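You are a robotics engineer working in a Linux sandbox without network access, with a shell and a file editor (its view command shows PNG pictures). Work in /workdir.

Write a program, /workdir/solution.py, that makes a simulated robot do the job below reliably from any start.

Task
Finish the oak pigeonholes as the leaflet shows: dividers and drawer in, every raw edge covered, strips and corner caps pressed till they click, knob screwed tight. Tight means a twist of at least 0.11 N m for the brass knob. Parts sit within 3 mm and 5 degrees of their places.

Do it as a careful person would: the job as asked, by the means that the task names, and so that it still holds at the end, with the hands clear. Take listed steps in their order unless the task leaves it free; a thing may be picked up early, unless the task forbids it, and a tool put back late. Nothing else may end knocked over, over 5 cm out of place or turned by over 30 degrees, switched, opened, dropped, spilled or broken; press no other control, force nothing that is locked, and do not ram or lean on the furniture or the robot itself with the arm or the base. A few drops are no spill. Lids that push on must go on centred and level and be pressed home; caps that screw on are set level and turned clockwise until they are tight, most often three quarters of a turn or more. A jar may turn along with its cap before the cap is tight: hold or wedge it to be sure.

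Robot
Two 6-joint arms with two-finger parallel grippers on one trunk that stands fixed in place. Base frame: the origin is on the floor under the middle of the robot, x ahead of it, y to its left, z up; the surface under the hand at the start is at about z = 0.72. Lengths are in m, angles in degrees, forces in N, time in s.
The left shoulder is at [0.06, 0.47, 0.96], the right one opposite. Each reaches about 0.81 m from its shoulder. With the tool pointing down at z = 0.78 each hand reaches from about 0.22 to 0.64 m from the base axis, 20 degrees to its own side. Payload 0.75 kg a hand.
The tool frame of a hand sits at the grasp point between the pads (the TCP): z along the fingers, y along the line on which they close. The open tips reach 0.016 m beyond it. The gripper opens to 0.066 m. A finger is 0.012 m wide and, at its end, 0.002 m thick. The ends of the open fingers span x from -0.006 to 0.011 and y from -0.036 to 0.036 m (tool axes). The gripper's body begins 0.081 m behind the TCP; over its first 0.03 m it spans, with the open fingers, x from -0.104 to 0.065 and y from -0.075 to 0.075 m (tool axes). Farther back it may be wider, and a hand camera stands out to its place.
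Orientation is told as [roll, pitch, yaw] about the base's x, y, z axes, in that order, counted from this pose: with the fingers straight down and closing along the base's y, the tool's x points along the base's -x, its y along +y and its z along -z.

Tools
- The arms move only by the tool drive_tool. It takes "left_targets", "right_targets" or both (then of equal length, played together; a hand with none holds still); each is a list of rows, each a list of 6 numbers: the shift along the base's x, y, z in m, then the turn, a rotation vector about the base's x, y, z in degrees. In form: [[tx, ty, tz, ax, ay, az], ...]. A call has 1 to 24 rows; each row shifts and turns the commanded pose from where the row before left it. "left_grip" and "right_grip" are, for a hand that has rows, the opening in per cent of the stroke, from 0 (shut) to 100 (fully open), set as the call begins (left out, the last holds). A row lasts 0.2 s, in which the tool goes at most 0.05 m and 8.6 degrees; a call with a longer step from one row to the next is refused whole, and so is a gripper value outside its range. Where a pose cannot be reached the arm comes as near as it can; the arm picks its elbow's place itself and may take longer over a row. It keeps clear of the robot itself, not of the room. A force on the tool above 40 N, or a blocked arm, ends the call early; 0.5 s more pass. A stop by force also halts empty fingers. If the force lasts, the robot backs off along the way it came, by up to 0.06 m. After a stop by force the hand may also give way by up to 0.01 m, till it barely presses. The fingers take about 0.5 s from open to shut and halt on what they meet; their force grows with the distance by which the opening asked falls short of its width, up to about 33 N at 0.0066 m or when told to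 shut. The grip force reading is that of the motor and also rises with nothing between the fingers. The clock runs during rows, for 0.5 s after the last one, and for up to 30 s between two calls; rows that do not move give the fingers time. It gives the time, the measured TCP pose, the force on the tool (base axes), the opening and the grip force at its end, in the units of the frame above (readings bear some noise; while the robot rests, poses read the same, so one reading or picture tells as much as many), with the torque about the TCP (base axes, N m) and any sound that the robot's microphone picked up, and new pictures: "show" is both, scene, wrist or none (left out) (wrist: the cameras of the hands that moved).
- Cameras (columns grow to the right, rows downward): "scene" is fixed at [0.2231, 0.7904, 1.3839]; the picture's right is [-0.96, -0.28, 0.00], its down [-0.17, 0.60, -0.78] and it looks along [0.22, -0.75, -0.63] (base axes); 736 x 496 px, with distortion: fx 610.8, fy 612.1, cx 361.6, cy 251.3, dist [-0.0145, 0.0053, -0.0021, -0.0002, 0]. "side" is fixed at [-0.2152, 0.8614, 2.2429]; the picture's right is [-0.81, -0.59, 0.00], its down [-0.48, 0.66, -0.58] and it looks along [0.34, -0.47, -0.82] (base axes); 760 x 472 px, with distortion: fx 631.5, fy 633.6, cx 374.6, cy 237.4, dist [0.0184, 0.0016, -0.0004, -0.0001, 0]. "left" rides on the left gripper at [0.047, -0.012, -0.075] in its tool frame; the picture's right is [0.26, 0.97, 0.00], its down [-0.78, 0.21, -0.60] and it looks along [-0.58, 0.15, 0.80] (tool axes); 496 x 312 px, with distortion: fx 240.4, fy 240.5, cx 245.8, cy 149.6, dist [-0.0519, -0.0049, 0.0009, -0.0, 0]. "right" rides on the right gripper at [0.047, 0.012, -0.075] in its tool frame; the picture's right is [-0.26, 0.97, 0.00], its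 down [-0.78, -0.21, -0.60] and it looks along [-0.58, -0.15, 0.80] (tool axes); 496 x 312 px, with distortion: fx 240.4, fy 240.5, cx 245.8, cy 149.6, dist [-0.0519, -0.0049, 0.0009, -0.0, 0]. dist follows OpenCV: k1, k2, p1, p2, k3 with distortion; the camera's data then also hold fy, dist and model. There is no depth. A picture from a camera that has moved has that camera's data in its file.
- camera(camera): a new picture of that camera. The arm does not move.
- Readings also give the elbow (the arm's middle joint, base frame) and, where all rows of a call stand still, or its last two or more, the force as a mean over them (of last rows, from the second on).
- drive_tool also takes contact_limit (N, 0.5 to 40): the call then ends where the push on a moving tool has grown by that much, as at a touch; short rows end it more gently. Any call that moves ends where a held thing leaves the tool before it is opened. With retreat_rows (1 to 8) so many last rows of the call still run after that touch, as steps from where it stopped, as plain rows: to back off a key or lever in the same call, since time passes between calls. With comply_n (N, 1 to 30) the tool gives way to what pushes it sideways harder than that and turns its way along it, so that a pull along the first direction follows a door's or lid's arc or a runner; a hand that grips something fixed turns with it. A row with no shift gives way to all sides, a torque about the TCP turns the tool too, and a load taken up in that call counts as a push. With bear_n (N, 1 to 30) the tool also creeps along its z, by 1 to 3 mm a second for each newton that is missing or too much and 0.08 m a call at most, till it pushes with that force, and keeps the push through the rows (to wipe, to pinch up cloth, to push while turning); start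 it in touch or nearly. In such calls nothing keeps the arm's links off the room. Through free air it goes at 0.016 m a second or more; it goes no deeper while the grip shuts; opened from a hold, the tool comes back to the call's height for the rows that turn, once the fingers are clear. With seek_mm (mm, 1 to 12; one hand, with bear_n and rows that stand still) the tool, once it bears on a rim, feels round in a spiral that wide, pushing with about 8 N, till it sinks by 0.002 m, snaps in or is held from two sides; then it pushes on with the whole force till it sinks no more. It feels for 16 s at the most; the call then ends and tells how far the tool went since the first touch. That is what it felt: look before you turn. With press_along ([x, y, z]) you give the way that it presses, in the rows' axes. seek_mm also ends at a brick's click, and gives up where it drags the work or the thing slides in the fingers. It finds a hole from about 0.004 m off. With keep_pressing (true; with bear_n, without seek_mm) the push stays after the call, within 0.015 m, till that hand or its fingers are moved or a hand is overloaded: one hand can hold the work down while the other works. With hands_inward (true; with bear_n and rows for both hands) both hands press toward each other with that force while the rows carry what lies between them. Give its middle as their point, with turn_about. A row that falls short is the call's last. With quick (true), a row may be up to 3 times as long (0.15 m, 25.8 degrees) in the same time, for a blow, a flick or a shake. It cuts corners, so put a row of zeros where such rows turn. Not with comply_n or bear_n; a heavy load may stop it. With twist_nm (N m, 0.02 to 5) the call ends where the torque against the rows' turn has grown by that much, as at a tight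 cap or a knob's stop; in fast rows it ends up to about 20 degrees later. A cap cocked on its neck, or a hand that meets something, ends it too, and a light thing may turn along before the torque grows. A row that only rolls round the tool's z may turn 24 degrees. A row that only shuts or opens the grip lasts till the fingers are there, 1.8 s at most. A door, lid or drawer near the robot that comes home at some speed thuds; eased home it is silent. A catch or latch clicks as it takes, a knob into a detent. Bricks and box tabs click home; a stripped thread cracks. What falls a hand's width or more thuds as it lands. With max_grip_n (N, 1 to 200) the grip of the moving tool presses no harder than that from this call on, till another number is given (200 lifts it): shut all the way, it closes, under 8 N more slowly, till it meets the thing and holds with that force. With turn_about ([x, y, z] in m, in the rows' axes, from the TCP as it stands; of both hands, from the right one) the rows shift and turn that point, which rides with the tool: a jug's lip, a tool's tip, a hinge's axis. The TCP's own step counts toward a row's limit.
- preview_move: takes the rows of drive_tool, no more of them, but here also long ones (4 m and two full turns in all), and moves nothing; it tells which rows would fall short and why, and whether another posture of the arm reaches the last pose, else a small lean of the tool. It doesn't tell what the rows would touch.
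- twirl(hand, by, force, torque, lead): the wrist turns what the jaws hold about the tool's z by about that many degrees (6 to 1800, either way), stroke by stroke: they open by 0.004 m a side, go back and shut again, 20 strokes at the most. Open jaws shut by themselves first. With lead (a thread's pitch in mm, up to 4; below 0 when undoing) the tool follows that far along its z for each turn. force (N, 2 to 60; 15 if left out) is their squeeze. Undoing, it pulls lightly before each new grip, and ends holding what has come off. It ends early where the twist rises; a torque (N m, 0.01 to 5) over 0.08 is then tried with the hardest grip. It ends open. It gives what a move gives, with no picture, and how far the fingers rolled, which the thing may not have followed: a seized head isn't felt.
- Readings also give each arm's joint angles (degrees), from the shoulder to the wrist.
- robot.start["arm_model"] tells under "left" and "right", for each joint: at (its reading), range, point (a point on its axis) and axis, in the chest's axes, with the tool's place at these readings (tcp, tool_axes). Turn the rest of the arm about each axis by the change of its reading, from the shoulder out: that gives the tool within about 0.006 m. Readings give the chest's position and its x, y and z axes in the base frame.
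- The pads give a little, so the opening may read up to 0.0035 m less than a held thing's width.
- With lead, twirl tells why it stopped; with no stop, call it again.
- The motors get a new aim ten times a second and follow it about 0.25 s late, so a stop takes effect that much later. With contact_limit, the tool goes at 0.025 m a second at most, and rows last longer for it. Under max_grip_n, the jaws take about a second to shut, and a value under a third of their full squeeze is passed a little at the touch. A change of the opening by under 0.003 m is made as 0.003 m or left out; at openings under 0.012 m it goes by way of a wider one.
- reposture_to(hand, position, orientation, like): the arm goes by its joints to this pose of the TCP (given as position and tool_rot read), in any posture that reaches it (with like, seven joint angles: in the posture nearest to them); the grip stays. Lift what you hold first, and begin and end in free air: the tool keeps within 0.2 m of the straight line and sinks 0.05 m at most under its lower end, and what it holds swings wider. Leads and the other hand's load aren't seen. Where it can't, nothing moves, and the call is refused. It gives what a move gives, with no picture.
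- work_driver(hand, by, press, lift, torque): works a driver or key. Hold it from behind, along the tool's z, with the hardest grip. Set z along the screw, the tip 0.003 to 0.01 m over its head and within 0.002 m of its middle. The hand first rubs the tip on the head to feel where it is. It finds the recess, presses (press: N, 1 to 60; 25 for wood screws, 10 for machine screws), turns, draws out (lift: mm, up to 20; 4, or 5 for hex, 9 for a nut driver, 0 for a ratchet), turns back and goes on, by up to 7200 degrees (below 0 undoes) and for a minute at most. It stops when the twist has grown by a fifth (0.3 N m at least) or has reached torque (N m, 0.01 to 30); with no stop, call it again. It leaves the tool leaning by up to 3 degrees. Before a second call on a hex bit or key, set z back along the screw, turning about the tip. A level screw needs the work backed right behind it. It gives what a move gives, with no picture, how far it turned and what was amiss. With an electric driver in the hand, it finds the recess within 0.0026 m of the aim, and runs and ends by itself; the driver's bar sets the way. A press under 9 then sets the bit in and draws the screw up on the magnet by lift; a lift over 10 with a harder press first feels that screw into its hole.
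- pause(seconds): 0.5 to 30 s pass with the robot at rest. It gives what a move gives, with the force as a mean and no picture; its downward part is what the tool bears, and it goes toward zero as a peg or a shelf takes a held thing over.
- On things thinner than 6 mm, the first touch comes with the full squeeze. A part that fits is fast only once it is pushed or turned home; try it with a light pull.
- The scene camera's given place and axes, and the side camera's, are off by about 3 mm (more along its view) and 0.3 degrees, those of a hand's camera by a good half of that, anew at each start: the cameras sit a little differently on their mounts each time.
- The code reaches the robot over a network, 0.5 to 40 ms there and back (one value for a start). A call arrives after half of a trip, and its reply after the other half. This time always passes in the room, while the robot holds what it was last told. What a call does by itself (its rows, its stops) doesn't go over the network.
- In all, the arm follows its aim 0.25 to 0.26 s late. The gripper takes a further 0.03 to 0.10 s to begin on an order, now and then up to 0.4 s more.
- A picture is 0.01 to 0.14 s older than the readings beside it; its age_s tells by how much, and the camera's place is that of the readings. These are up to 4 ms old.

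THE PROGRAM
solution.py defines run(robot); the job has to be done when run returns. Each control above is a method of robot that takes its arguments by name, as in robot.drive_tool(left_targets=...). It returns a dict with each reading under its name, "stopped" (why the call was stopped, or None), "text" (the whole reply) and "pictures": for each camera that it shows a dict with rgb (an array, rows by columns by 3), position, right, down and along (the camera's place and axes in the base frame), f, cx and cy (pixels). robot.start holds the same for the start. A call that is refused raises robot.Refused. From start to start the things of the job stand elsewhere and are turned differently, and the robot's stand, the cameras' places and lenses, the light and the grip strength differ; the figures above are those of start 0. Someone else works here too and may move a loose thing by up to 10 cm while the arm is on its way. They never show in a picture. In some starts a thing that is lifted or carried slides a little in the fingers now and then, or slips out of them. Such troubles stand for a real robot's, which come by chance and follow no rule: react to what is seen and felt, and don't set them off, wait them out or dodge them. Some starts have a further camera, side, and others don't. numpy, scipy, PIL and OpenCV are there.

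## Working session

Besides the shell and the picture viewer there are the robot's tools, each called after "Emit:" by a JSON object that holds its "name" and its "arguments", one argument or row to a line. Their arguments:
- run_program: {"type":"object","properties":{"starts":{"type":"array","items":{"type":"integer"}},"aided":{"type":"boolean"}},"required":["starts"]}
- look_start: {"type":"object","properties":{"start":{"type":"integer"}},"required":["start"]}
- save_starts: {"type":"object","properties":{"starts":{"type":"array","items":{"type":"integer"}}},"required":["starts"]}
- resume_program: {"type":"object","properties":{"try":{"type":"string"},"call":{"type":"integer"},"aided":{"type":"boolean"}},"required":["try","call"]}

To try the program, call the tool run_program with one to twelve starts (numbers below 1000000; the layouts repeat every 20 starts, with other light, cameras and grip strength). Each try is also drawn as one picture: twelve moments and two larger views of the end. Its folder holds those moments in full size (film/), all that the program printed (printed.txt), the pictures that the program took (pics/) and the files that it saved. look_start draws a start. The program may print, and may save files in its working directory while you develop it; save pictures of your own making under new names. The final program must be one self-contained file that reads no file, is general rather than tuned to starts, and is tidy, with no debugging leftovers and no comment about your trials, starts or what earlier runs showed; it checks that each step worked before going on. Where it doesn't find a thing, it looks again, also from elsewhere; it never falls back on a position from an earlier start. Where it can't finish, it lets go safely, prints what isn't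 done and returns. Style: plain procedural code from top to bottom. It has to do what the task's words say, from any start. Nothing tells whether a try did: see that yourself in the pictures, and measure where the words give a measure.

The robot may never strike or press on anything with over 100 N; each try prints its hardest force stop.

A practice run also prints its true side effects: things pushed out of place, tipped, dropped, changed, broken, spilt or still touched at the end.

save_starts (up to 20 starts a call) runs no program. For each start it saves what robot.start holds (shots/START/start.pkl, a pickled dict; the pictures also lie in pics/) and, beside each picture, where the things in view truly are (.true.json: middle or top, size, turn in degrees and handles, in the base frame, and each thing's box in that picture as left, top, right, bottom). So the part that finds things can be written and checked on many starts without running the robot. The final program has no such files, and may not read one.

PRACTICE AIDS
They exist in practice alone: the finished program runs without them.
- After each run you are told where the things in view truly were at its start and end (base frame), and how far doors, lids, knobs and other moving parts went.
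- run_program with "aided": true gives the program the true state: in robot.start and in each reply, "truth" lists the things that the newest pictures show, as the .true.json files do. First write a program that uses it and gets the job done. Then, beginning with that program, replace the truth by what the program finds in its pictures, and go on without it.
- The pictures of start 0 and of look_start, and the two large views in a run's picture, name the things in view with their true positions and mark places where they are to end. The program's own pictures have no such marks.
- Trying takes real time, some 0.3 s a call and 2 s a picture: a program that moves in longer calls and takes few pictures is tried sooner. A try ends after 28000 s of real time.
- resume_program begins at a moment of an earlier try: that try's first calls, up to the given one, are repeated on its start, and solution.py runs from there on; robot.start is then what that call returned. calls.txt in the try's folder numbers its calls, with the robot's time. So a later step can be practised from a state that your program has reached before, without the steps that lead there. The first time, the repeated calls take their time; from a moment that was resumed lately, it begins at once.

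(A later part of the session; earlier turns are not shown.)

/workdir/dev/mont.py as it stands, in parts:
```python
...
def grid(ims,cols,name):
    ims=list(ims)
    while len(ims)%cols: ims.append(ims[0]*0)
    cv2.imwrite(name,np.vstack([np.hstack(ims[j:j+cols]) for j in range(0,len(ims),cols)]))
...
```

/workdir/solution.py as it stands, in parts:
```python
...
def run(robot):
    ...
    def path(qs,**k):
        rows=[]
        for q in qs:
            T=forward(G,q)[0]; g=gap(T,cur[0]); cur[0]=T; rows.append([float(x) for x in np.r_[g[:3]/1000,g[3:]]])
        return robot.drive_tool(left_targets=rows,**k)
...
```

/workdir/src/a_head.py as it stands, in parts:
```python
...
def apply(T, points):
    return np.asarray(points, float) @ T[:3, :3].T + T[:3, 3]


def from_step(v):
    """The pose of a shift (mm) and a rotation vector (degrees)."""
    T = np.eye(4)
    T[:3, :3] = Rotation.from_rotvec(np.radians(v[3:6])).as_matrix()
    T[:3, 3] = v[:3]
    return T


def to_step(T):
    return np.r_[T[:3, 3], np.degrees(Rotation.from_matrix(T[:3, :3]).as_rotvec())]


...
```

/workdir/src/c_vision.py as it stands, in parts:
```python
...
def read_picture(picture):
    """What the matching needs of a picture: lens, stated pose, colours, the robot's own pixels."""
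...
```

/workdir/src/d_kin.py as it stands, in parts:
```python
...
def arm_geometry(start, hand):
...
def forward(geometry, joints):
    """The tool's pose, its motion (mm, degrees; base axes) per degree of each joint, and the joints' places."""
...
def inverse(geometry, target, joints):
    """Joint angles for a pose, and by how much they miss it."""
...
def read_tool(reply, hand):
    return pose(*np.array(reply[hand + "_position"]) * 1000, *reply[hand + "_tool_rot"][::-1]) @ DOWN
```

```bash
cd /workdir; cat dev/lib0.py dev/kitp.py dev/base.py dev/mont.py; cat solution.py
```

```text
_cnt={'rec':None,'play':None}
def COUNT(length):
    if _cnt['play'] is not None: return next(_cnt['play'])
    c=int(length/1.5)+1
    if _cnt['rec'] is not None: _cnt['rec'].append(c)
    return c
for f in('a_head','b_paint','c_vision','d_kin'): exec(compile(open(f'/workdir/src/{f}.py').read(),f,'exec'))
np.set_printoptions(precision=2,suppress=True,linewidth=170)
KIT0=pose(448,0,738)
def overlay(view,bodies,camera,k=1.5,wanted=None,label=None,spacing=3):
    e=outline(view,bodies,camera,wanted or range(len(bodies)),spacing)
    im=cv2.resize(view['rgb'].astype(np.uint8)[...,::-1],None,fx=k,fy=k,interpolation=cv2.INTER_CUBIC)
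    if len(e['id']):
        off,sc,hid=edge_candidates(view,e,4,2)
        ok=((np.abs(off)<1)&(sc>.3)).any(1)
        for p,o,h in zip(e['pixel'],ok,hid):
            q=np.round((p+.5)*k-.5).astype(int)
            if not h: im[q[1]:q[1]+(2 if k>1.2 else 1),q[0]:q[0]+(2 if k>1.2 else 1)]=(0,255,0) if o else (255,0,255)
    if label: cv2.putText(im,label,(5,20),0,.6,(0,0,255),2)
    return im
import numpy as np
from lib0 import *
P0=dict(kx=5,ky=-15,bx0=-168,bx1=172,by0=-438,by1=412,ox=110,oy=150.5,ix=94,iy=134.5,H=90,floor=6,gy=47.5,gw=17,gd=3,sx=32,sw=13,slw=5,sll=122,slm=82,hx=102,hy=142.5,hr=3.5,
 lx0=35,lx1=75,ly=20, ut=16,ul=193,ugx=32,ugw=13,ugd=3,usl=82,uslw=5,st=12,sl=84,ssl=28,dz=72,
 th=6,stw=16,stz=16,ssx=112,ssy=-298,ssp=39,sslen=78,ssw=12,sr=1.0,rw=14,rin=4,
 cw=16,cz=10,cr=1.0,dfx=77,dfy=54,dft=12,dbx=72,dby0=-24,dby1=24,dhr=2.5,
 brh=12,brt=8,brl=30,brg=1)
def build(p):
    g=type('o',(),p)
    wall=[OAK,OAK,RAW]; gr=[RAW_SIDE,RAW_SIDE,RAW_SIDE]; sl=[SLOT]*3
    cuts=[((-g.ix,-g.iy,g.floor),(g.ix,g.iy,g.H),[OAK,OAK,WHITE])]
    gr=[RAW_SIDE,RAW_SIDE,WHITE]
    for s in(-1,1):
        for t in(-1,1):
            cuts.append(((s*g.ix,t*g.gy-g.gw/2,g.floor),(s*(g.ix+g.gd),t*g.gy+g.gw/2,g.H),gr))
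            cuts.append(((t*g.sx-g.sw/2,s*g.iy,g.floor),(t*g.sx+g.sw/2,s*(g.iy+g.gd),g.H),gr))
        cx=(g.ox+g.ix)/2;cy=(g.oy+g.iy)/2
        cuts.append(((s*cx-g.slw/2,-g.sll,g.H-9),(s*cx+g.slw/2,g.sll,g.H),sl))
        cuts.append(((-g.slm,s*cy-g.slw/2,g.H-9),(g.slm,s*cy+g.slw/2,g.H),sl))
    cuts=cuts[1:]+cuts
    carc=make_shape([block((-g.ox,-g.oy,0),(g.ox,g.oy,g.H),wall,cuts),block((g.lx0,-g.ly,g.floor),(g.lx1,g.ly,g.floor+.1),[LABEL]*3)],
        [((s*g.hx,t*g.hy,g.H),g.hr,HOLE) for s in(-1,1) for t in(-1,1)])
    bl=[block((g.bx0,g.by0,-18),(g.bx1,g.by1,0),[BOARD_SIDE,BOARD_SIDE,BOARD]),block((-175,-3000,-40),(3000,3000,-18),[TABLE]*3)]
    for s in(-1,1):
        for t in(-1,1):
            x,y=g.ox+g.brg,g.oy+g.brg
            bl.append(block((g.kx+s*(x+g.brt),g.ky+t*(y+g.brt),0),(g.kx+s*(x+g.brt-g.brl),g.ky+t*y,g.brh),[RAW_SIDE,RAW_SIDE,BRACKET]))
            bl.append(block((g.kx+s*(x+g.brt),g.ky+t*(y+g.brt),0),(g.kx+s*x,g.ky+t*(y+g.brt-g.brl),g.brh),[RAW_SIDE,RAW_SIDE,BRACKET]))
    strips=[(0,-220,268,g.stw),(0,-259,268,g.stw)]+[(-50,-298-39*i,187,g.stw) for i in range(4)]+[(g.ssx,g.ssy-g.ssp*i,g.sslen,g.ssw) for i in range(3)]
    for x,y,l,w in strips:
        ww=w-g.stw+g.rw
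        bl.append(block((x-l/2+g.rin,y-ww/2,0),(x+l/2-g.rin,y+ww/2,g.stz-g.th),[REST]*3))
    board=make_shape(bl)
    gr=[RAW_SIDE]*3
    up=make_shape([block((-g.ul/2,-g.ut/2,-84),(g.ul/2,g.ut/2,0),[RAW_SIDE,OAK,RAW],
        [((t*g.ugx-g.ugw/2,s*g.ut/2,-84),(t*g.ugx+g.ugw/2,s*(g.ut/2-g.ugd),0),gr) for s in(-1,1) for t in(-1,1)]+[((-g.usl,-g.uslw/2,-9),(g.usl,g.uslw/2,0),sl)])])
    sh=make_shape([block((-g.sl/2,-g.st/2,-84),(g.sl/2,g.st/2,0),[RAW_SIDE,OAK,RAW],[((-g.ssl,-g.uslw/2,-9),(g.ssl,g.uslw/2,0),sl)])])
    cap=make_shape([block((-g.cw/2,-g.cw/2,-10),(g.cw/2,g.cw/2,0),[BRASS_SIDE,BRASS_SIDE,BRASS],radius=g.cr)])
    dr=make_shape([block((-g.dfx/2,-g.dfy/2,-g.dft),(g.dfx/2,g.dfy/2,0),[OAK,OAK,FRONT],radius=.5),
        block((-g.dbx/2,g.dby0,-92),(g.dbx/2,g.dby1,-g.dft),[GREY]*3,[((-g.dbx/2+4,g.dby0+4,-88),(g.dbx/2-4,g.dby1,-g.dft-4),[INSIDE]*3)])],[((0,0,0),g.dhr,HOLE)])
    B=[(board,pose()),(carc,pose(g.kx,g.ky))]
    B+=[(up,pose(55,y,g.dz)) for y in(375,325)]+[(sh,pose(x,y,g.dz)) for x,y in((110,275),(0,275),(110,225))]
    B+=[(cap,pose(-110,y,g.cz)) for y in(375,333,291,249)]+[(dr,pose(-5,210,92))]
    for x,y,l,w in strips: B.append((make_shape([block((-l/2,-w/2,-g.th),(l/2,w/2,0),[STRIP_SIDE,STRIP_SIDE,STRIP],radius=g.sr)]),pose(x,y,g.stz)))
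    return B
import numpy as np, pickle
from scipy.spatial.transform import Rotation as Rot
np.set_printoptions(precision=2,suppress=True,linewidth=170)
R0=np.diag([-1.,1,-1])
def rot(rpy): return Rot.from_euler('xyz',rpy,degrees=True).as_matrix()@R0
def lean(yaw,pitch=0,roll=0): return Rot.from_euler('ZYX',[yaw,pitch,roll],degrees=True).as_matrix()@R0
class Dev:
    def __init__(s,robot):
        s.robot=robot; st=robot.start
        s.cmd={h:[np.array(st[h+'_position']),rot(st[h+'_tool_rot'])] for h in('left','right')}
        s.log=[dict(st,cmd={h:list(v) for h,v in s.cmd.items()})]
    def go(s,h,p,R=None,show='wrist',still=2,quiet=False,step=0.03,**k):
        p=np.array(p,float)
        if R is None: R=s.cmd[h][1]
        d=p-s.cmd[h][0]; w=Rot.from_matrix(R@s.cmd[h][1].T).as_rotvec(degrees=True)
        n=int(max(1,np.ceil(np.linalg.norm(d)/step),np.ceil(np.linalg.norm(w)/8)))
        rows=[list(d/n)+list(w/n)]*n+[[0]*6]*still
        rows=[[float(x) for x in r] for r in rows]
        r=s.robot.drive_tool(**{h+'_targets':rows},show=show,**k)
        s.cmd[h]=[p,R]
        ex=[l for l in r['text'].split('\n') if not l.startswith(('left_','right_','chest','clock','left joints','right joints'))]
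        if not quiet or ex: print(len(s.log),h,p*1000,'->',np.array(r[h+'_position'])*1000,r[h+'_tool_rot'],r[h+'_force'],r['stopped'],r['clock'],ex)
        s.log.append(dict(r,hand=h,cmd={h:list(v) for h,v in s.cmd.items()}))
        return r
    def save(s): pickle.dump(s.log,open('log.pkl','wb'))
import sys,pickle,numpy as np,cv2,glob
def grid(ims,cols,name):
    ims=list(ims)
    while len(ims)%cols: ims.append(ims[0]*0)
    cv2.imwrite(name,np.vstack([np.hstack(ims[j:j+cols]) for j in range(0,len(ims),cols)]))
if __name__=='__main__':
    run=glob.glob(f'/workdir/runs/{sys.argv[1]}*')[0]; k=float(sys.argv[2]); cols=int(sys.argv[3])
    L=pickle.load(open(run+'/log.pkl','rb')); ims=[]
    for a in sys.argv[4:]:
        i=int(a.rstrip('lrs')); h={'l':'left','r':'right','s':'scene'}.get(a[-1],L[i].get('hand'))
        im=cv2.resize(L[i]['pictures'][h]['rgb'][...,::-1],(int(496*k),int(312*k)),interpolation=cv2.INTER_CUBIC); cv2.putText(im,a,(5,20),0,.7,(0,0,255),2); ims.append(im)
    grid(ims,cols,'/workdir/tmp/m.png')
import sys; sys.path.insert(0,'/workdir/dev')
from base import *
import lib0
from lib0 import arm_geometry,forward,inverse,JOINTS,read_tool,gap
def run(robot):
    D=Dev(robot); go=D.go
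    h='left';p=[0.45,0.10,0.90]
    r=go(h,p,lean(0),show='none')
    G=arm_geometry(robot.start,h)
    C=np.eye(4);C[:3,3]=np.array(p)*1000;C[:3,:3]=lean(0)
    q0,_=inverse(G,C,np.array(r[h+'_joint angles'])[JOINTS])
    cur=[C]
    def path(qs,**k):
        rows=[]
        for q in qs:
            T=forward(G,q)[0]; g=gap(T,cur[0]); cur[0]=T; rows.append([float(x) for x in np.r_[g[:3]/1000,g[3:]]])
        return robot.drive_tool(left_targets=rows,**k)
    S=np.array([1,1,-1,1,1,1.])
    rng=np.random.default_rng(0)
    for name,seq in(('fast',[-2,-2,0,0,0]),('ramp',[-2,-2,-1.5,-1,-.5,0,0,0]),('slow',[-2,-2,-1.6,-1.2,-.9,-.6,-.4,-.2,0,0,0]),('dither',[-2,2,-1.5,1.5,-1,1,-.6,.6,-.3,0,0])):
        E=[];Q=[]
        for k in range(12):
            qt=q0+rng.uniform(-.3,.3,6)*(k>3)
            r=path([qt+a*S for a in seq]); T=read_tool(r,h)
            E.append(gap(T,forward(G,qt)[0])); Q.append(np.array(r[h+'_joint angles'])[JOINTS]-qt)
            if k in(1,2,3,4,5): print(name,E[-1],Q[-1])
        r=robot.pause(seconds=2); print('after pause',gap(read_tool(r,h),T))
        print(name,'STD',np.std(E[1:],0),np.std(Q[1:],0),'mean',np.mean(Q[1:],0))
```

View /workdir/start0/pics/000_scene.png

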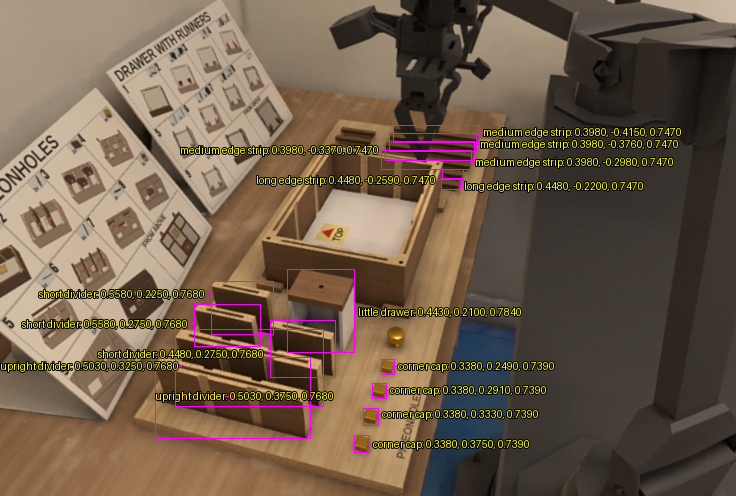

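```bash
cd /workdir; ls tmp runs/002_start0 runs/003_start3 | head -120; python3 dev/mont.py 003 0.6 6 $(seq 1 47)
```

```text
runs/002_start0:
calls.txt
film
film.png
log.pkl
pics
printed.txt
solution.py

runs/003_start3:
calls.txt
film
film.png
log.pkl
pics
printed.txt
solution.py

tmp:
a.py
b.py
ba.pkl
cams.pkl
l1.png
l2.png
m.png
m0.png
m1.png
m12.png
m16.png
m2.png
m3.png
m4.png
m8.png
r.png
z.pngTraceback (most recent call last):
  File "/workdir/dev/mont.py", line 11, in <module>
    im=cv2.resize(L[i]['pictures'][h]['rgb'][...,::-1],(int(496*k),int(312*k)),interpolation=cv2.INTER_CUBIC); cv2.putText(im,a,(5,20),0,.7,(0,0,255),2); ims.append(im)
                  ~~~~~~~~~~~~~~~~^^^
KeyError: 'left'
```

View /workdir/tmp/m.png

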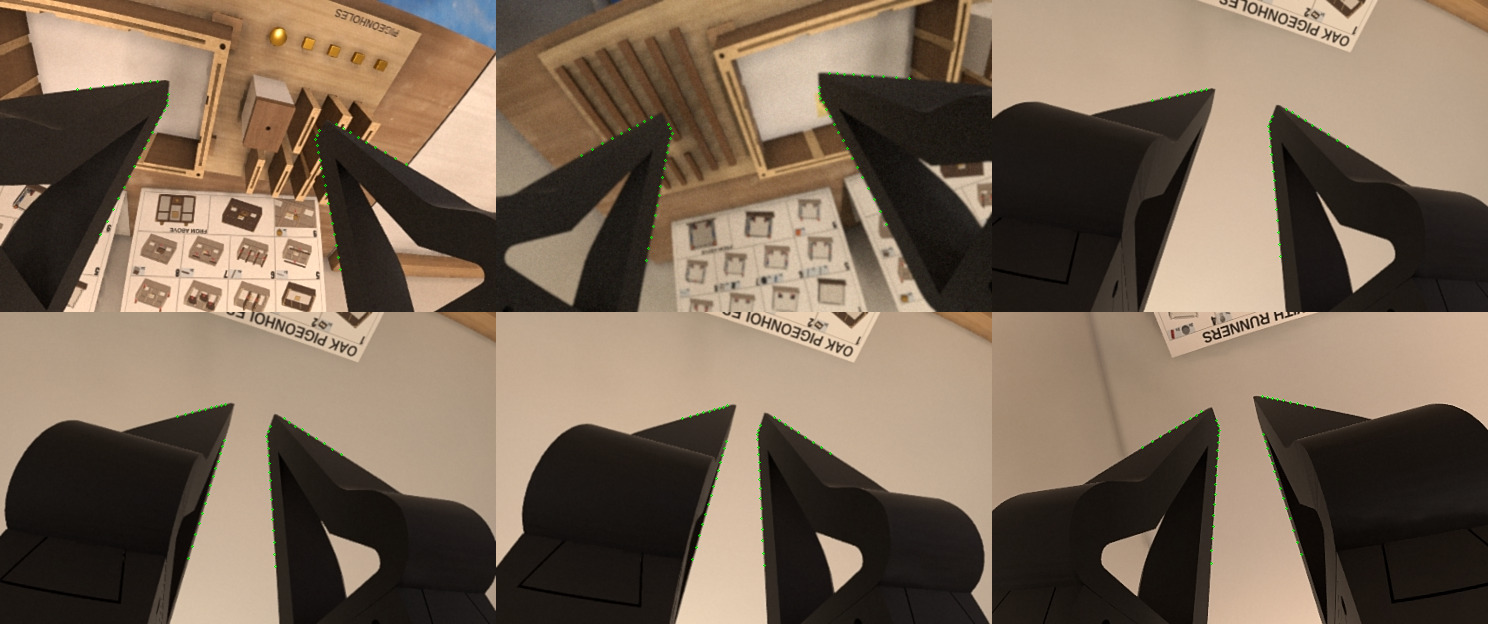

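```bash
cd /workdir; python3 - <<'E'
import pickle,sys
sys.path.insert(0,'dev')
from mont import *
L=pickle.load(open('runs/003_start3/log.pkl','rb'))
ims=[]
for i,r in enumerate(L):
    h=r.get('hand')
    if h in r['pictures']:
        im=cv2.resize(r['pictures'][h]['rgb'][...,::-1],(298,187),interpolation=cv2.INTER_AREA); cv2.putText(im,f'{i}{h[0]}',(5,20),0,.6,(0,0,255),2); ims.append(im)
grid(ims,6,'tmp/m.png')
print(L[0].keys()); print(L[3]['text'])
E
cat tmp/a.py | head -70; cat dev/ba.py
```

```text
dict_keys(['stopped', 'text', 'clock', 'left_position', 'left_tool_rot', 'left_force', 'left_ft_torque', 'left_grip_width', 'left_grasp_force', 'left_joint angles', 'left_elbow', 'right_position', 'right_tool_rot', 'right_force', 'right_ft_torque', 'right_grip_width', 'right_grasp_force', 'right_joint angles', 'right_elbow', 'chest position', 'chest axes', 'pictures', 'arm_model', 'cmd'])
clock: 6.2
left_position: [0.2993, 0.4185, 1.052]
left_tool_rot: [-0.3, 0.1, 0.0]
left_force: [2.6, -1.7, 0.9]
left_mean force: [2.91, -1.49, 0.75]
left_ft_torque: [-0.03, -0.07, 0.09]
left_grip_width: 0.0659
left_grasp_force: 0.1
left_joint angles: [11.9, -21.6, 0.0, 113.3, 0.3, 88.4, 11.8]
left_elbow: [0.0062, 0.4811, 1.2611]
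right_position: [0.3589, -0.2976, 0.8868]
right_tool_rot: [0.5, 14.5, -0.1]
right_force: [-1.3, -0.1, 1.4]
right_mean force: [-0.61, 0.1, 0.93]
right_ft_torque: [-0.06, 0.08, -0.07]
right_grip_width: 0.0659
right_grasp_force: 0.0
right_joint angles: [26.1, 14.3, 0.0, 107.0, 7.1, 71.7, 23.2]
right_elbow: [0.179, -0.412, 1.236]
right joints allow a turn about the tool's z of: [150.0, -190.0]
chest position: [0.0, -0.0, 0.9601]
chest axes: [[1.0, 0.0, 0.0], [0.0, 1.0, 0.0], [0.0, 0.0, 1.0]]
import sys; sys.path.insert(0,'dev')
from lib0 import *; import pickle
from scipy.optimize import least_squares
for run,h in(('003_start3','right'),('003_start3','left')):
    L=pickle.load(open(f'runs/{run}/log.pkl','rb'))
    G=arm_geometry(L[0],h); data=[]; Cp=None; sg=np.zeros(6)
    for i,r in enumerate(L):
        if i and r['hand']!=h: continue
        q,_=inverse(G,read_tool(r,h),np.array(r[h+'_joint angles'])[JOINTS])
        C=np.eye(4);C[:3,3]=r['cmd'][h][0]*1000;C[:3,:3]=r['cmd'][h][1]
        if Cp is not None:
            g=gap(C,Cp); qs=[]
            for t in np.linspace(0,1,9):
                T=from_step(g*t);T[:3,:3]=T[:3,:3]@Cp[:3,:3];T[:3,3]+=Cp[:3,3]; qs.append(inverse(G,T,q)[0])
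            for d in np.diff(qs,axis=0): sg=np.clip(sg+d/[.25,.8,.5,.3,.4,.3],-1,1)
            if i!=43: data.append((q,C,sg.copy()))
        Cp=C
    def res(x):
        out=[]
        for q,C,sg in data:
            T,J,pts=forward(G,q); tau=np.zeros(6)
            for k,m,c in((2,.8,(pts[1]+pts[2])/2),(4,.7,(pts[2]+pts[4])/2),(6,1.0,apply(T,[x[18],x[19],x[20]]))):
                tau[:k]+=(np.cross(c-pts[:k],[0,0,9.81e-3*m])*J[3:,:k].T).sum(1)
            Cb=C.copy();Cb[:3,3]+=x[:3];Cb[:3,:3]=Cb[:3,:3]@from_step(np.r_[0,0,0,x[3:6]])[:3,:3]
            out.append(gap(Cb,forward(G,q+x[6:12]*tau+x[12:18]*sg)[0])*[1,1,1,4,4,4])
        return np.r_[np.concatenate(out),x[:18]*.01,(x[18:]-[-15,0,-120])*.01]
    s=least_squares(res,np.r_[np.zeros(18),-15,0,-120],loss='soft_l1'); e=s.fun[:-21].reshape(-1,6)/[1,1,1,4,4,4]
    print(h,e.std(0)); print(s.x[:18].reshape(3,6),s.x[18:],L[0][h+'_tool_rot'])
import sys; sys.path.insert(0,'/workdir/dev')
import lib0
from kitp import *; import pickle,time
def ba(p,views,cams,free,iters=3,reach=4,build=build,sig=3.0,wanted=None):
    p=dict(p); bias=0
    for it in range(iters):
        lib0._cnt['play']=None; lib0._cnt['rec']=rec=[]; B=build(p); lib0._cnt['rec']=None
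        D=[]
        for k in free:
            lib0._cnt['play']=iter(rec); B2=build(dict(p,**{k:p[k]+.01}))
            D.append(np.concatenate([apply(b2[1],b2[0]['points'])-apply(b[1],b[0]['points']) for b,b2 in zip(B,B2)]).astype(np.float32)/.01)
        lib0._cnt['play']=None
        D=np.array(D); base=np.r_[0,np.cumsum([len(b[0]['points']) for b in B])]
        H=np.eye(len(free)+1)/sig**2; g=np.zeros(len(free)+1); per=[]; cols={}; res=[]
        for v,cam in zip(views,cams):
            e=outline(v,B,cam,wanted or range(len(B)),3)
            off,sc,hid=edge_candidates(v,e,reach,2)
            j=np.argmax(sc*np.exp(-.5*(off/(reach/2))**2),1); o=off[np.arange(len(j)),j]; s=sc[np.arange(len(j)),j]
            lum=np.log((COLOURS[e['after']]+12)/(COLOURS[e['before']]+12))@COLOUR_AXES.T
            w=s*(s>.3)/(1+(o/(reach/6))**2)**2*(np.linalg.norm(lum,axis=1)>.3)
            Jc=-edge_jacobian(v,e,np.eye(4)); pull=-Jc[:,:3]@cam[:3,:3].T
            Jp=np.c_[np.einsum('knd,nd->nk',D[:,base[e['body']]+e['id']],pull),np.tanh(lum[:,0]*2)]
            A=(Jc.T*w)@Jc+np.diag([.01]*3+[.1]*3); C=(Jp.T*w)@Jc; Ai=np.linalg.inv(A); gc=Jc.T@(w*o)
            H+=(Jp.T*w)@Jp-C@Ai@C.T; g+=Jp.T@(w*o)-C@Ai@gc; per.append((Ai,C,gc)); res.append((np.sum(w*o*o),w.sum()))
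            ok=(s>.3)&(np.abs(o)<1)
            for side,key in((-2.5,'before'),(2.5,'after')):
                c=sample(v['rgb'],(e['pixel']+side*e['normal'])[:,None])[:,0]
                for m in set(e[key][ok]): cols.setdefault(m,[]).append(c[ok&(e[key]==m)])
        d=np.linalg.solve(H,g); sd=np.sqrt(np.diag(np.linalg.inv(H)))
        for i,(Ai,C,gc) in enumerate(per): cams[i]=cams[i]@from_step(Ai@(gc-C.T@d))
        for k,x in zip(free,d): p[k]=float(p[k]+x)
        r=np.sum(res,0); print('rms',np.sqrt(r[0]/r[1]),r[1],'bias',d[-1])
    print(' '.join(f'{k}={p[k]:.2f}({s:.2f})' for k,s in zip(free,sd)))
    return p,cams,{int(m):np.median(np.concatenate(c),0).round().tolist() for m,c in sorted(cols.items())}
```

View /workdir/tmp/m.png

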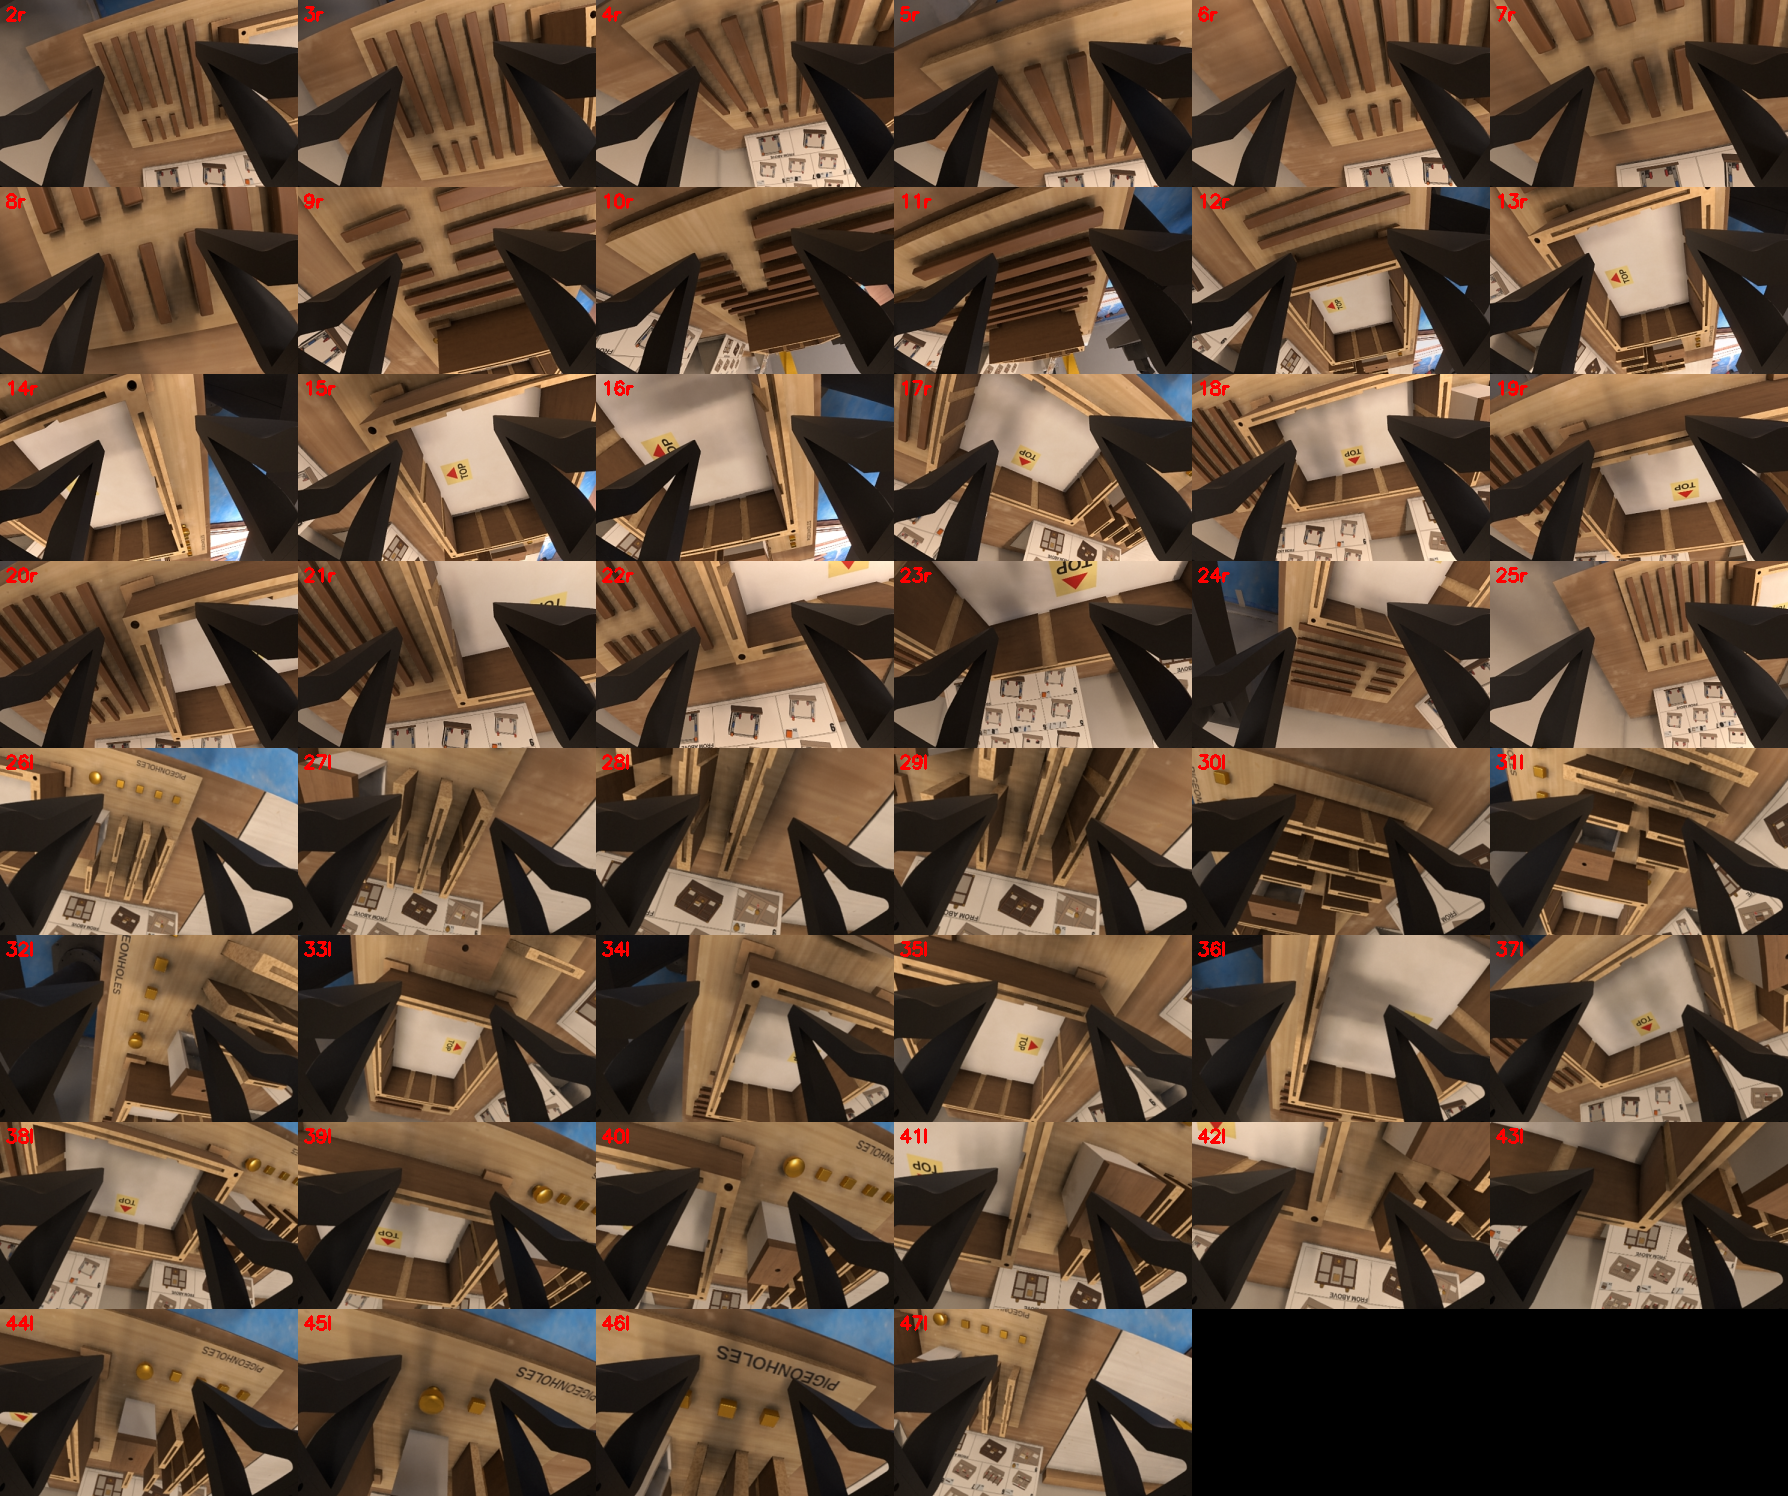

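```bash
cd /workdir; cat > tmp/c.py <<'E'
import sys; sys.path.insert(0,'dev')
from lib0 import *; import pickle
from scipy.optimize import least_squares
for run,h in(('003_start3','right'),('003_start3','left'),('004_start3','left')):
    L=pickle.load(open(f'runs/{run}/log.pkl','rb'))
    G=arm_geometry(L[0],h); data=[]
    for i,r in enumerate(L):
        if not i or r.get('hand')!=h or h+'_mean force' not in r: continue
        q,_=inverse(G,read_tool(r,h),np.array(r[h+'_joint angles'])[JOINTS])
        C=np.eye(4);C[:3,3]=r['cmd'][h][0]*1000;C[:3,:3]=r['cmd'][h][1]
        J=forward(G,q)[1]
        tau=J[:3].T@np.array(r[h+'_mean force'])*180/np.pi/1000+J[3:].T@np.array(r[h+'_ft_torque'])
        if not(run[:3]=='003' and i==43): data.append((q,C,tau))
    def res(x,show=False):
        out=[]
        for q,C,sg in data:
            T,J,pts=forward(G,q); tau=np.zeros(6)
            for k,m,c in((2,.8,(pts[1]+pts[2])/2),(4,.7,(pts[2]+pts[4])/2),(6,1.0,apply(T,[x[18],x[19],x[20]]))):
                tau[:k]+=(np.cross(c-pts[:k],[0,0,9.81e-3*m])*J[3:,:k].T).sum(1)
            Cb=C.copy();Cb[:3,3]+=x[:3];Cb[:3,:3]=Cb[:3,:3]@from_step(np.r_[0,0,0,x[3:6]])[:3,:3]
            if show: print(inverse(G,Cb,q)[0]-q-x[6:12]*tau,sg)
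            out.append(gap(Cb,forward(G,q+x[6:12]*tau+x[12:18]*sg)[0])*[1,1,1,4,4,4])
        return np.r_[np.concatenate(out),x[:18]*.01,(x[18:]-[-15,0,-120])*.01]
    s=least_squares(res,np.r_[np.zeros(18),-15,0,-120],loss='soft_l1'); e=s.fun[:-21].reshape(-1,6)/[1,1,1,4,4,4]
    print(h,len(data),e.std(0)); print(s.x[:18].reshape(3,6),s.x[18:],L[0][h+'_tool_rot'])
    if h=='right': res(s.x,True)
E
python3 tmp/c.py
```

```text
right 24 [2.17 1.61 2.9  0.33 0.38 0.16]
[[ 2.52  3.82 11.45 -1.16 -1.57 -0.26]
 [-0.    0.17  0.1   0.6   0.92  1.68]
 [ 0.19  0.03  0.45 -0.07 -0.5  -2.94]] [-61.03  12.16 -34.47] [-0.9, 0.9, 0.3]
[-0.09 -0.26 -0.18 -0.    0.15 -0.46] [ 0.02  0.07 -1.24  0.1  -0.86  0.07]
[-0.11  0.47  0.01  0.09 -0.1  -0.33] [ 0.07 -0.18  0.08  0.1   0.23  0.08]
[ 0.55 -0.06  0.03 -0.79  0.07  0.87] [-0.07  0.26 -0.76 -0.12 -0.31 -0.01]
[ 0.22  0.46 -0.54 -1.08  0.67  1.23] [0.14 0.17 1.14 0.11 0.46 0.03]
[ 0.14  0.52 -0.44 -0.15  0.27  0.11] [0.07 0.06 1.21 0.05 0.68 0.05]
[-0.04  0.89 -0.6  -0.15  0.28 -0.09] [0.   0.37 1.51 0.02 0.9  0.03]
[-0.12  0.73 -0.21  0.14 -0.4  -0.19] [ 0.09  0.31  1.52 -0.07  1.25  0.05]
[-0.33 -0.22 -0.49  0.39  0.42 -0.75] [-0.13  0.08 -1.67 -0.   -1.17  0.08]
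[-0.2   0.85 -0.    0.18  0.03 -0.56] [ 0.03 -0.77 -0.48  0.12 -0.04  0.02]
[-0.18 -0.49  0.03  0.24 -0.31 -0.48] [-0.14  0.21 -1.12  0.17 -0.67  0.05]
[ 0.16  0.82 -0.71 -0.11  0.28  0.29] [-0.11  0.24  1.34 -0.13  0.83 -0.08]
[ 0.05  1.21 -1.12 -0.04  0.49  0.31] [-0.15  0.65  1.84 -0.11  1.22 -0.06]
[ 0.08 -0.53 -0.11  0.12  0.44  0.32] [-0.03  0.33 -1.52 -0.06 -1.19 -0.08]
[-0.02  1.32 -1.56 -0.09  0.81 -0.33] [-0.07  0.58  1.86  0.05  1.48  0.1 ]
[-0.03 -0.64 -0.01  0.03  0.17  0.21] [ 0.11 -0.17 -1.64  0.03 -1.37 -0.09]
[ 0.2  -0.58 -0.59  0.04  0.09  0.36] [ 0.06  1.06  0.49  0.04 -0.13 -0.02]
[ 0.45  1.   -0.64 -0.25  0.15  0.53] [ 0.21  1.17  2.22  0.01  1.9  -0.09]
[ 0.29 -0.71  0.26 -0.3   0.02  0.4 ] [ 0.02  0.08 -1.77 -0.03 -1.43 -0.01]
[ 0.06 -0.61  0.08 -0.07  0.2  -0.09] [ 0.18  0.16 -1.46  0.13 -1.04  0.04]
[-0.04  0.85 -0.52  0.15  0.25 -0.2 ] [-0.08  0.16  1.47 -0.03  1.04  0.03]
[-0.03  0.96 -0.55  0.18  0.25 -0.3 ] [0.   0.71 1.88 0.03 1.48 0.07]
[ 0.03 -0.82  0.51 -0.12  0.1   0.37] [ 0.59  0.2  -1.71 -0.04 -1.5  -0.03]
[ 0.05 -0.32 -0.61 -0.28  0.58  0.59] [ 0.1  -0.15 -1.82 -0.06 -1.47 -0.08]
[-0.23 -0.3  -0.01  0.31  0.53 -0.39] [ 0.05 -0.18 -1.3   0.06 -0.75  0.07]
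left 22 [1.93 1.69 3.62 0.27 0.26 0.12]
[[ 0.88 -2.08  4.22  0.88 -1.17  0.03]
 [ 0.    0.05  0.29 -0.09 -0.39 -3.36]
 [-0.61 -0.81  0.15 -1.1  -0.04 -0.99]] [ 194.31   67.03 -135.27] [0.8, 0.9, -0.1]
left 15 [0.68 1.51 1.97 0.21 0.22 0.15]
[[ 3.78  2.77  7.83 -0.03 -2.02 -0.01]
 [ 0.    0.11  0.    3.9   1.14 32.33]
 [-0.78 -0.59  0.37 -1.36 -0.32  2.16]] [-58.25  -5.67 -81.63] [0.8, 0.9, -0.1]
```

```bash
cd /workdir; ls runs/003_start3/pics | head -8; cat runs/003_start3/pics/$(ls runs/003_start3/pics | grep json | tail -1); head -c 1200 runs/003_start3/calls.txt; df -h /workdir | tail -1; python3 - <<'E'
import sys; sys.path.insert(0,'dev')
from lib0 import *; import pickle
print(pickle.load(open('tmp/ba.pkl','rb'))[0] if isinstance(pickle.load(open('tmp/ba.pkl','rb')),tuple) else pickle.load(open('tmp/ba.pkl','rb')))
for s in range(0,20,3):
    st=pickle.load(open(f'shots/{s}/start.pkl','rb'))
    print(s,[to_step(inv(read_tool(st,h))@read_picture(st['pictures'][h])['stated']) for h in('left','right')],list(st['pictures']))
print(st['arm_model']['left'])
print(st['pictures']['left'].keys())
E
```

```text
000_left.json
000_left.png
000_right.json
000_right.png
000_scene.json
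000_scene.png
000_side.json
000_side.png
{"position": [0.1833, 0.8806, 1.4438], "right": [-0.9286, -0.3711, 0.0], "down": [-0.2318, 0.5801, -0.7809], "along": [0.2898, -0.7251, -0.6247], "f": 636.7, "cx": 361.6, "cy": 251.3, "fy": 638.1, "dist": [-0.0145, 0.0053, -0.0021, -0.0002, 0], "model": "radial", "age_s": 0.033}1 2.4 s drive_tool
2 4.5 s drive_tool
3 6.2 s drive_tool
4 8.2 s drive_tool
5 9.5 s drive_tool
6 11.5 s drive_tool
7 13.4 s drive_tool
8 14.9 s drive_tool
9 18.3 s drive_tool
10 20.0 s drive_tool
11 22.0 s drive_tool
12 24.7 s drive_tool
13 26.5 s drive_tool
14 28.2 s drive_tool
15 30.3 s drive_tool
16 32.5 s drive_tool
17 34.6 s drive_tool
18 36.8 s drive_tool
19 38.5 s drive_tool
20 40.2 s drive_tool
21 42.0 s drive_tool
22 43.5 s drive_tool
23 45.3 s drive_tool
24 48.0 s drive_tool
25 51.1 s drive_tool
26 53.1 s drive_tool
27 55.0 s drive_tool
28 56.8 s drive_tool
29 58.1 s drive_tool
30 61.5 s drive_tool
31 63.2 s drive_tool
32 65.3 s drive_tool
33 67.7 s drive_tool
34 69.4 s drive_tool
35 71.6 s drive_tool
36 73.7 s drive_tool
37 75.9 s drive_tool
38 78.0 s drive_tool
39 79.8 s drive_tool
40 81.5 s drive_tool
41 83.2 s drive_tool
42 84.8 s drive_tool
43 86.5 s drive_tool
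44 89.1 s drive_tool
45 90.6 s drive_tool
46 92.3 s drive_tool
47 95.1 s drive_tool
/dev/vda        252G  1.6G   80G   2% /
{'kx': 5.040777465796218, 'ky': -15.036407320594668, 'bx0': -169.85152712868532, 'bx1': 176.92851186501403, 'by0': -438.11010245760366, 'by1': 415.00391986399467, 'ox': 109.89688360645285, 'oy': 150.28443661955504, 'ix': 94.12131209917858, 'iy': 134.53588549557637, 'H': 90.04601097308343, 'floor': 6.134991645085499, 'gy': 47.49279742048773, 'gw': 16.744243857965913, 'gd': 2.9125638910988854, 'sx': 32.00222810005368, 'sw': 12.982457339559174, 'slw': 5.008154489747275, 'sll': 122.64595690667645, 'slm': 82.19594787833968, 'hx': 102.0045001770859, 'hy': 142.44113818683502, 'hr': 3.3816641630973208, 'lx0': 25.18684926865741, 'lx1': 75.19015579870172, 'ly': 24.958143711466715, 'ut': 15.860681727673061, 'ul': 192.6652893932553, 'ugx': 32.01520559284122, 'ugw': 13.181049508875004, 'ugd': 2.940376508403611, 'usl': 82.15765308994449, 'uslw': 4.939061957894102, 'st': 11.996240352243255, 'sl': 83.66906432347942, 'ssl': 27.566635771190416, 'dz': 72, 'th': 7.589296705055147, 'stw': 15.714098347606685, 'stz': 15.875194420742133, 'ssx': 115.02631306193034, 'ssy': -297.92789312139, 'ssp': 39.07523202181355, 'sslen': 77.88010214693989, 'ssw': 11.679314166572265, 'sr': 1.0, 'rw': 9.995470760750143, 'rin': 2.747093423707616, 'cw': 15.518611632426389, 'cz': 10.213711041052008, 'cr': 1.0, 'dfx': 77.02910480928558, 'dfy': 54.28945543067602, 'dft': 12.117795862109643, 'dbx': 76.6782680587098, 'dby0': -26.93015087142082, 'dby1': 26.7542255229986, 'dhr': 3.274224965325325, 'brh': 11.931213660947758, 'brt': 11.295038156564901, 'brl': 41.41676850978278, 'brg': 1.4964897865533815}
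0 [array([ 46.84, -12.69, -75.96, -31.21, -24.03,  72.42]), array([ 46.98,  12.36, -75.25, -25.71, -33.34, 100.76])] ['scene', 'right', 'left', 'side']
3 [array([ 47.98, -12.52, -76.14, -31.14, -24.02,  72.52]), array([ 47.21,  12.76, -75.38, -25.73, -33.37, 100.88])] ['scene', 'right', 'left', 'side']
6 [array([ 47.45, -12.  , -76.04, -31.12, -23.93,  72.53]), array([ 47.  ,  12.36, -75.56, -25.67, -33.32, 100.85])] ['scene', 'right', 'left', 'side']
9 [array([ 47.49, -12.12, -75.97, -31.09, -24.04,  72.44]), array([ 46.98,  12.49, -75.61, -25.59, -33.4 , 100.85])] ['scene', 'right', 'left', 'side']
12 [array([ 46.91, -11.69, -75.99, -31.1 , -23.98,  72.41]), array([ 47.05,  12.11, -75.65, -25.65, -33.36, 100.78])] ['scene', 'right', 'left', 'side']
15 [array([ 48.12, -12.57, -76.04, -31.14, -24.09,  72.34]), array([ 47.11,  12.51, -75.5 , -25.73, -33.35, 100.71])] ['scene', 'right', 'left', 'side']
18 [array([ 47.16, -13.21, -76.17, -31.08, -23.93,  72.43]), array([ 47.48,  12.53, -75.27, -25.61, -33.38, 100.81])] ['scene', 'right', 'left', 'side']
{'at': [50.06, 6.33, 0.0, 81.83, -0.02, 93.07, 49.75], 'range': [[-175.0, 175.0], [-104.0, 70.0], [0.0, 0.0], [2.0, 178.0], [-175.0, 175.0], [-105.0, 126.0], [-175.0, 175.0]], 'point': [[0.06, 0.47, -0.048], [0.06, 0.47, 0.0], [0.06, 0.47, 0.0], [0.1192, 0.3993, 0.2916], [0.2476, 0.246, 0.298], [0.3117, 0.1694, 0.3012], [0.3103, 0.1711, 0.1965]], 'axis': [[0.0, 0.0, -1.0], [0.7667, 0.642, 0.0], [0.0, 0.0, 0.0], [0.7667, 0.642, 0.0], [-0.6417, 0.7663, -0.0321], [0.7667, 0.642, 0.0003], [0.0136, -0.0167, 0.9998]], 'slides': [False, False, False, False, False, False, False], 'tcp': [0.3091, 0.1727, 0.1015], 'tool_axes': [[-0.9999, 0.0044, 0.0129], [0.0046, 0.9999, 0.0167], [-0.0128, 0.0167, -0.9998]]}
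dict_keys(['position', 'right', 'down', 'along', 'f', 'cx', 'cy', 'fy', 'dist', 'model', 'age_s', 'rgb'])
```

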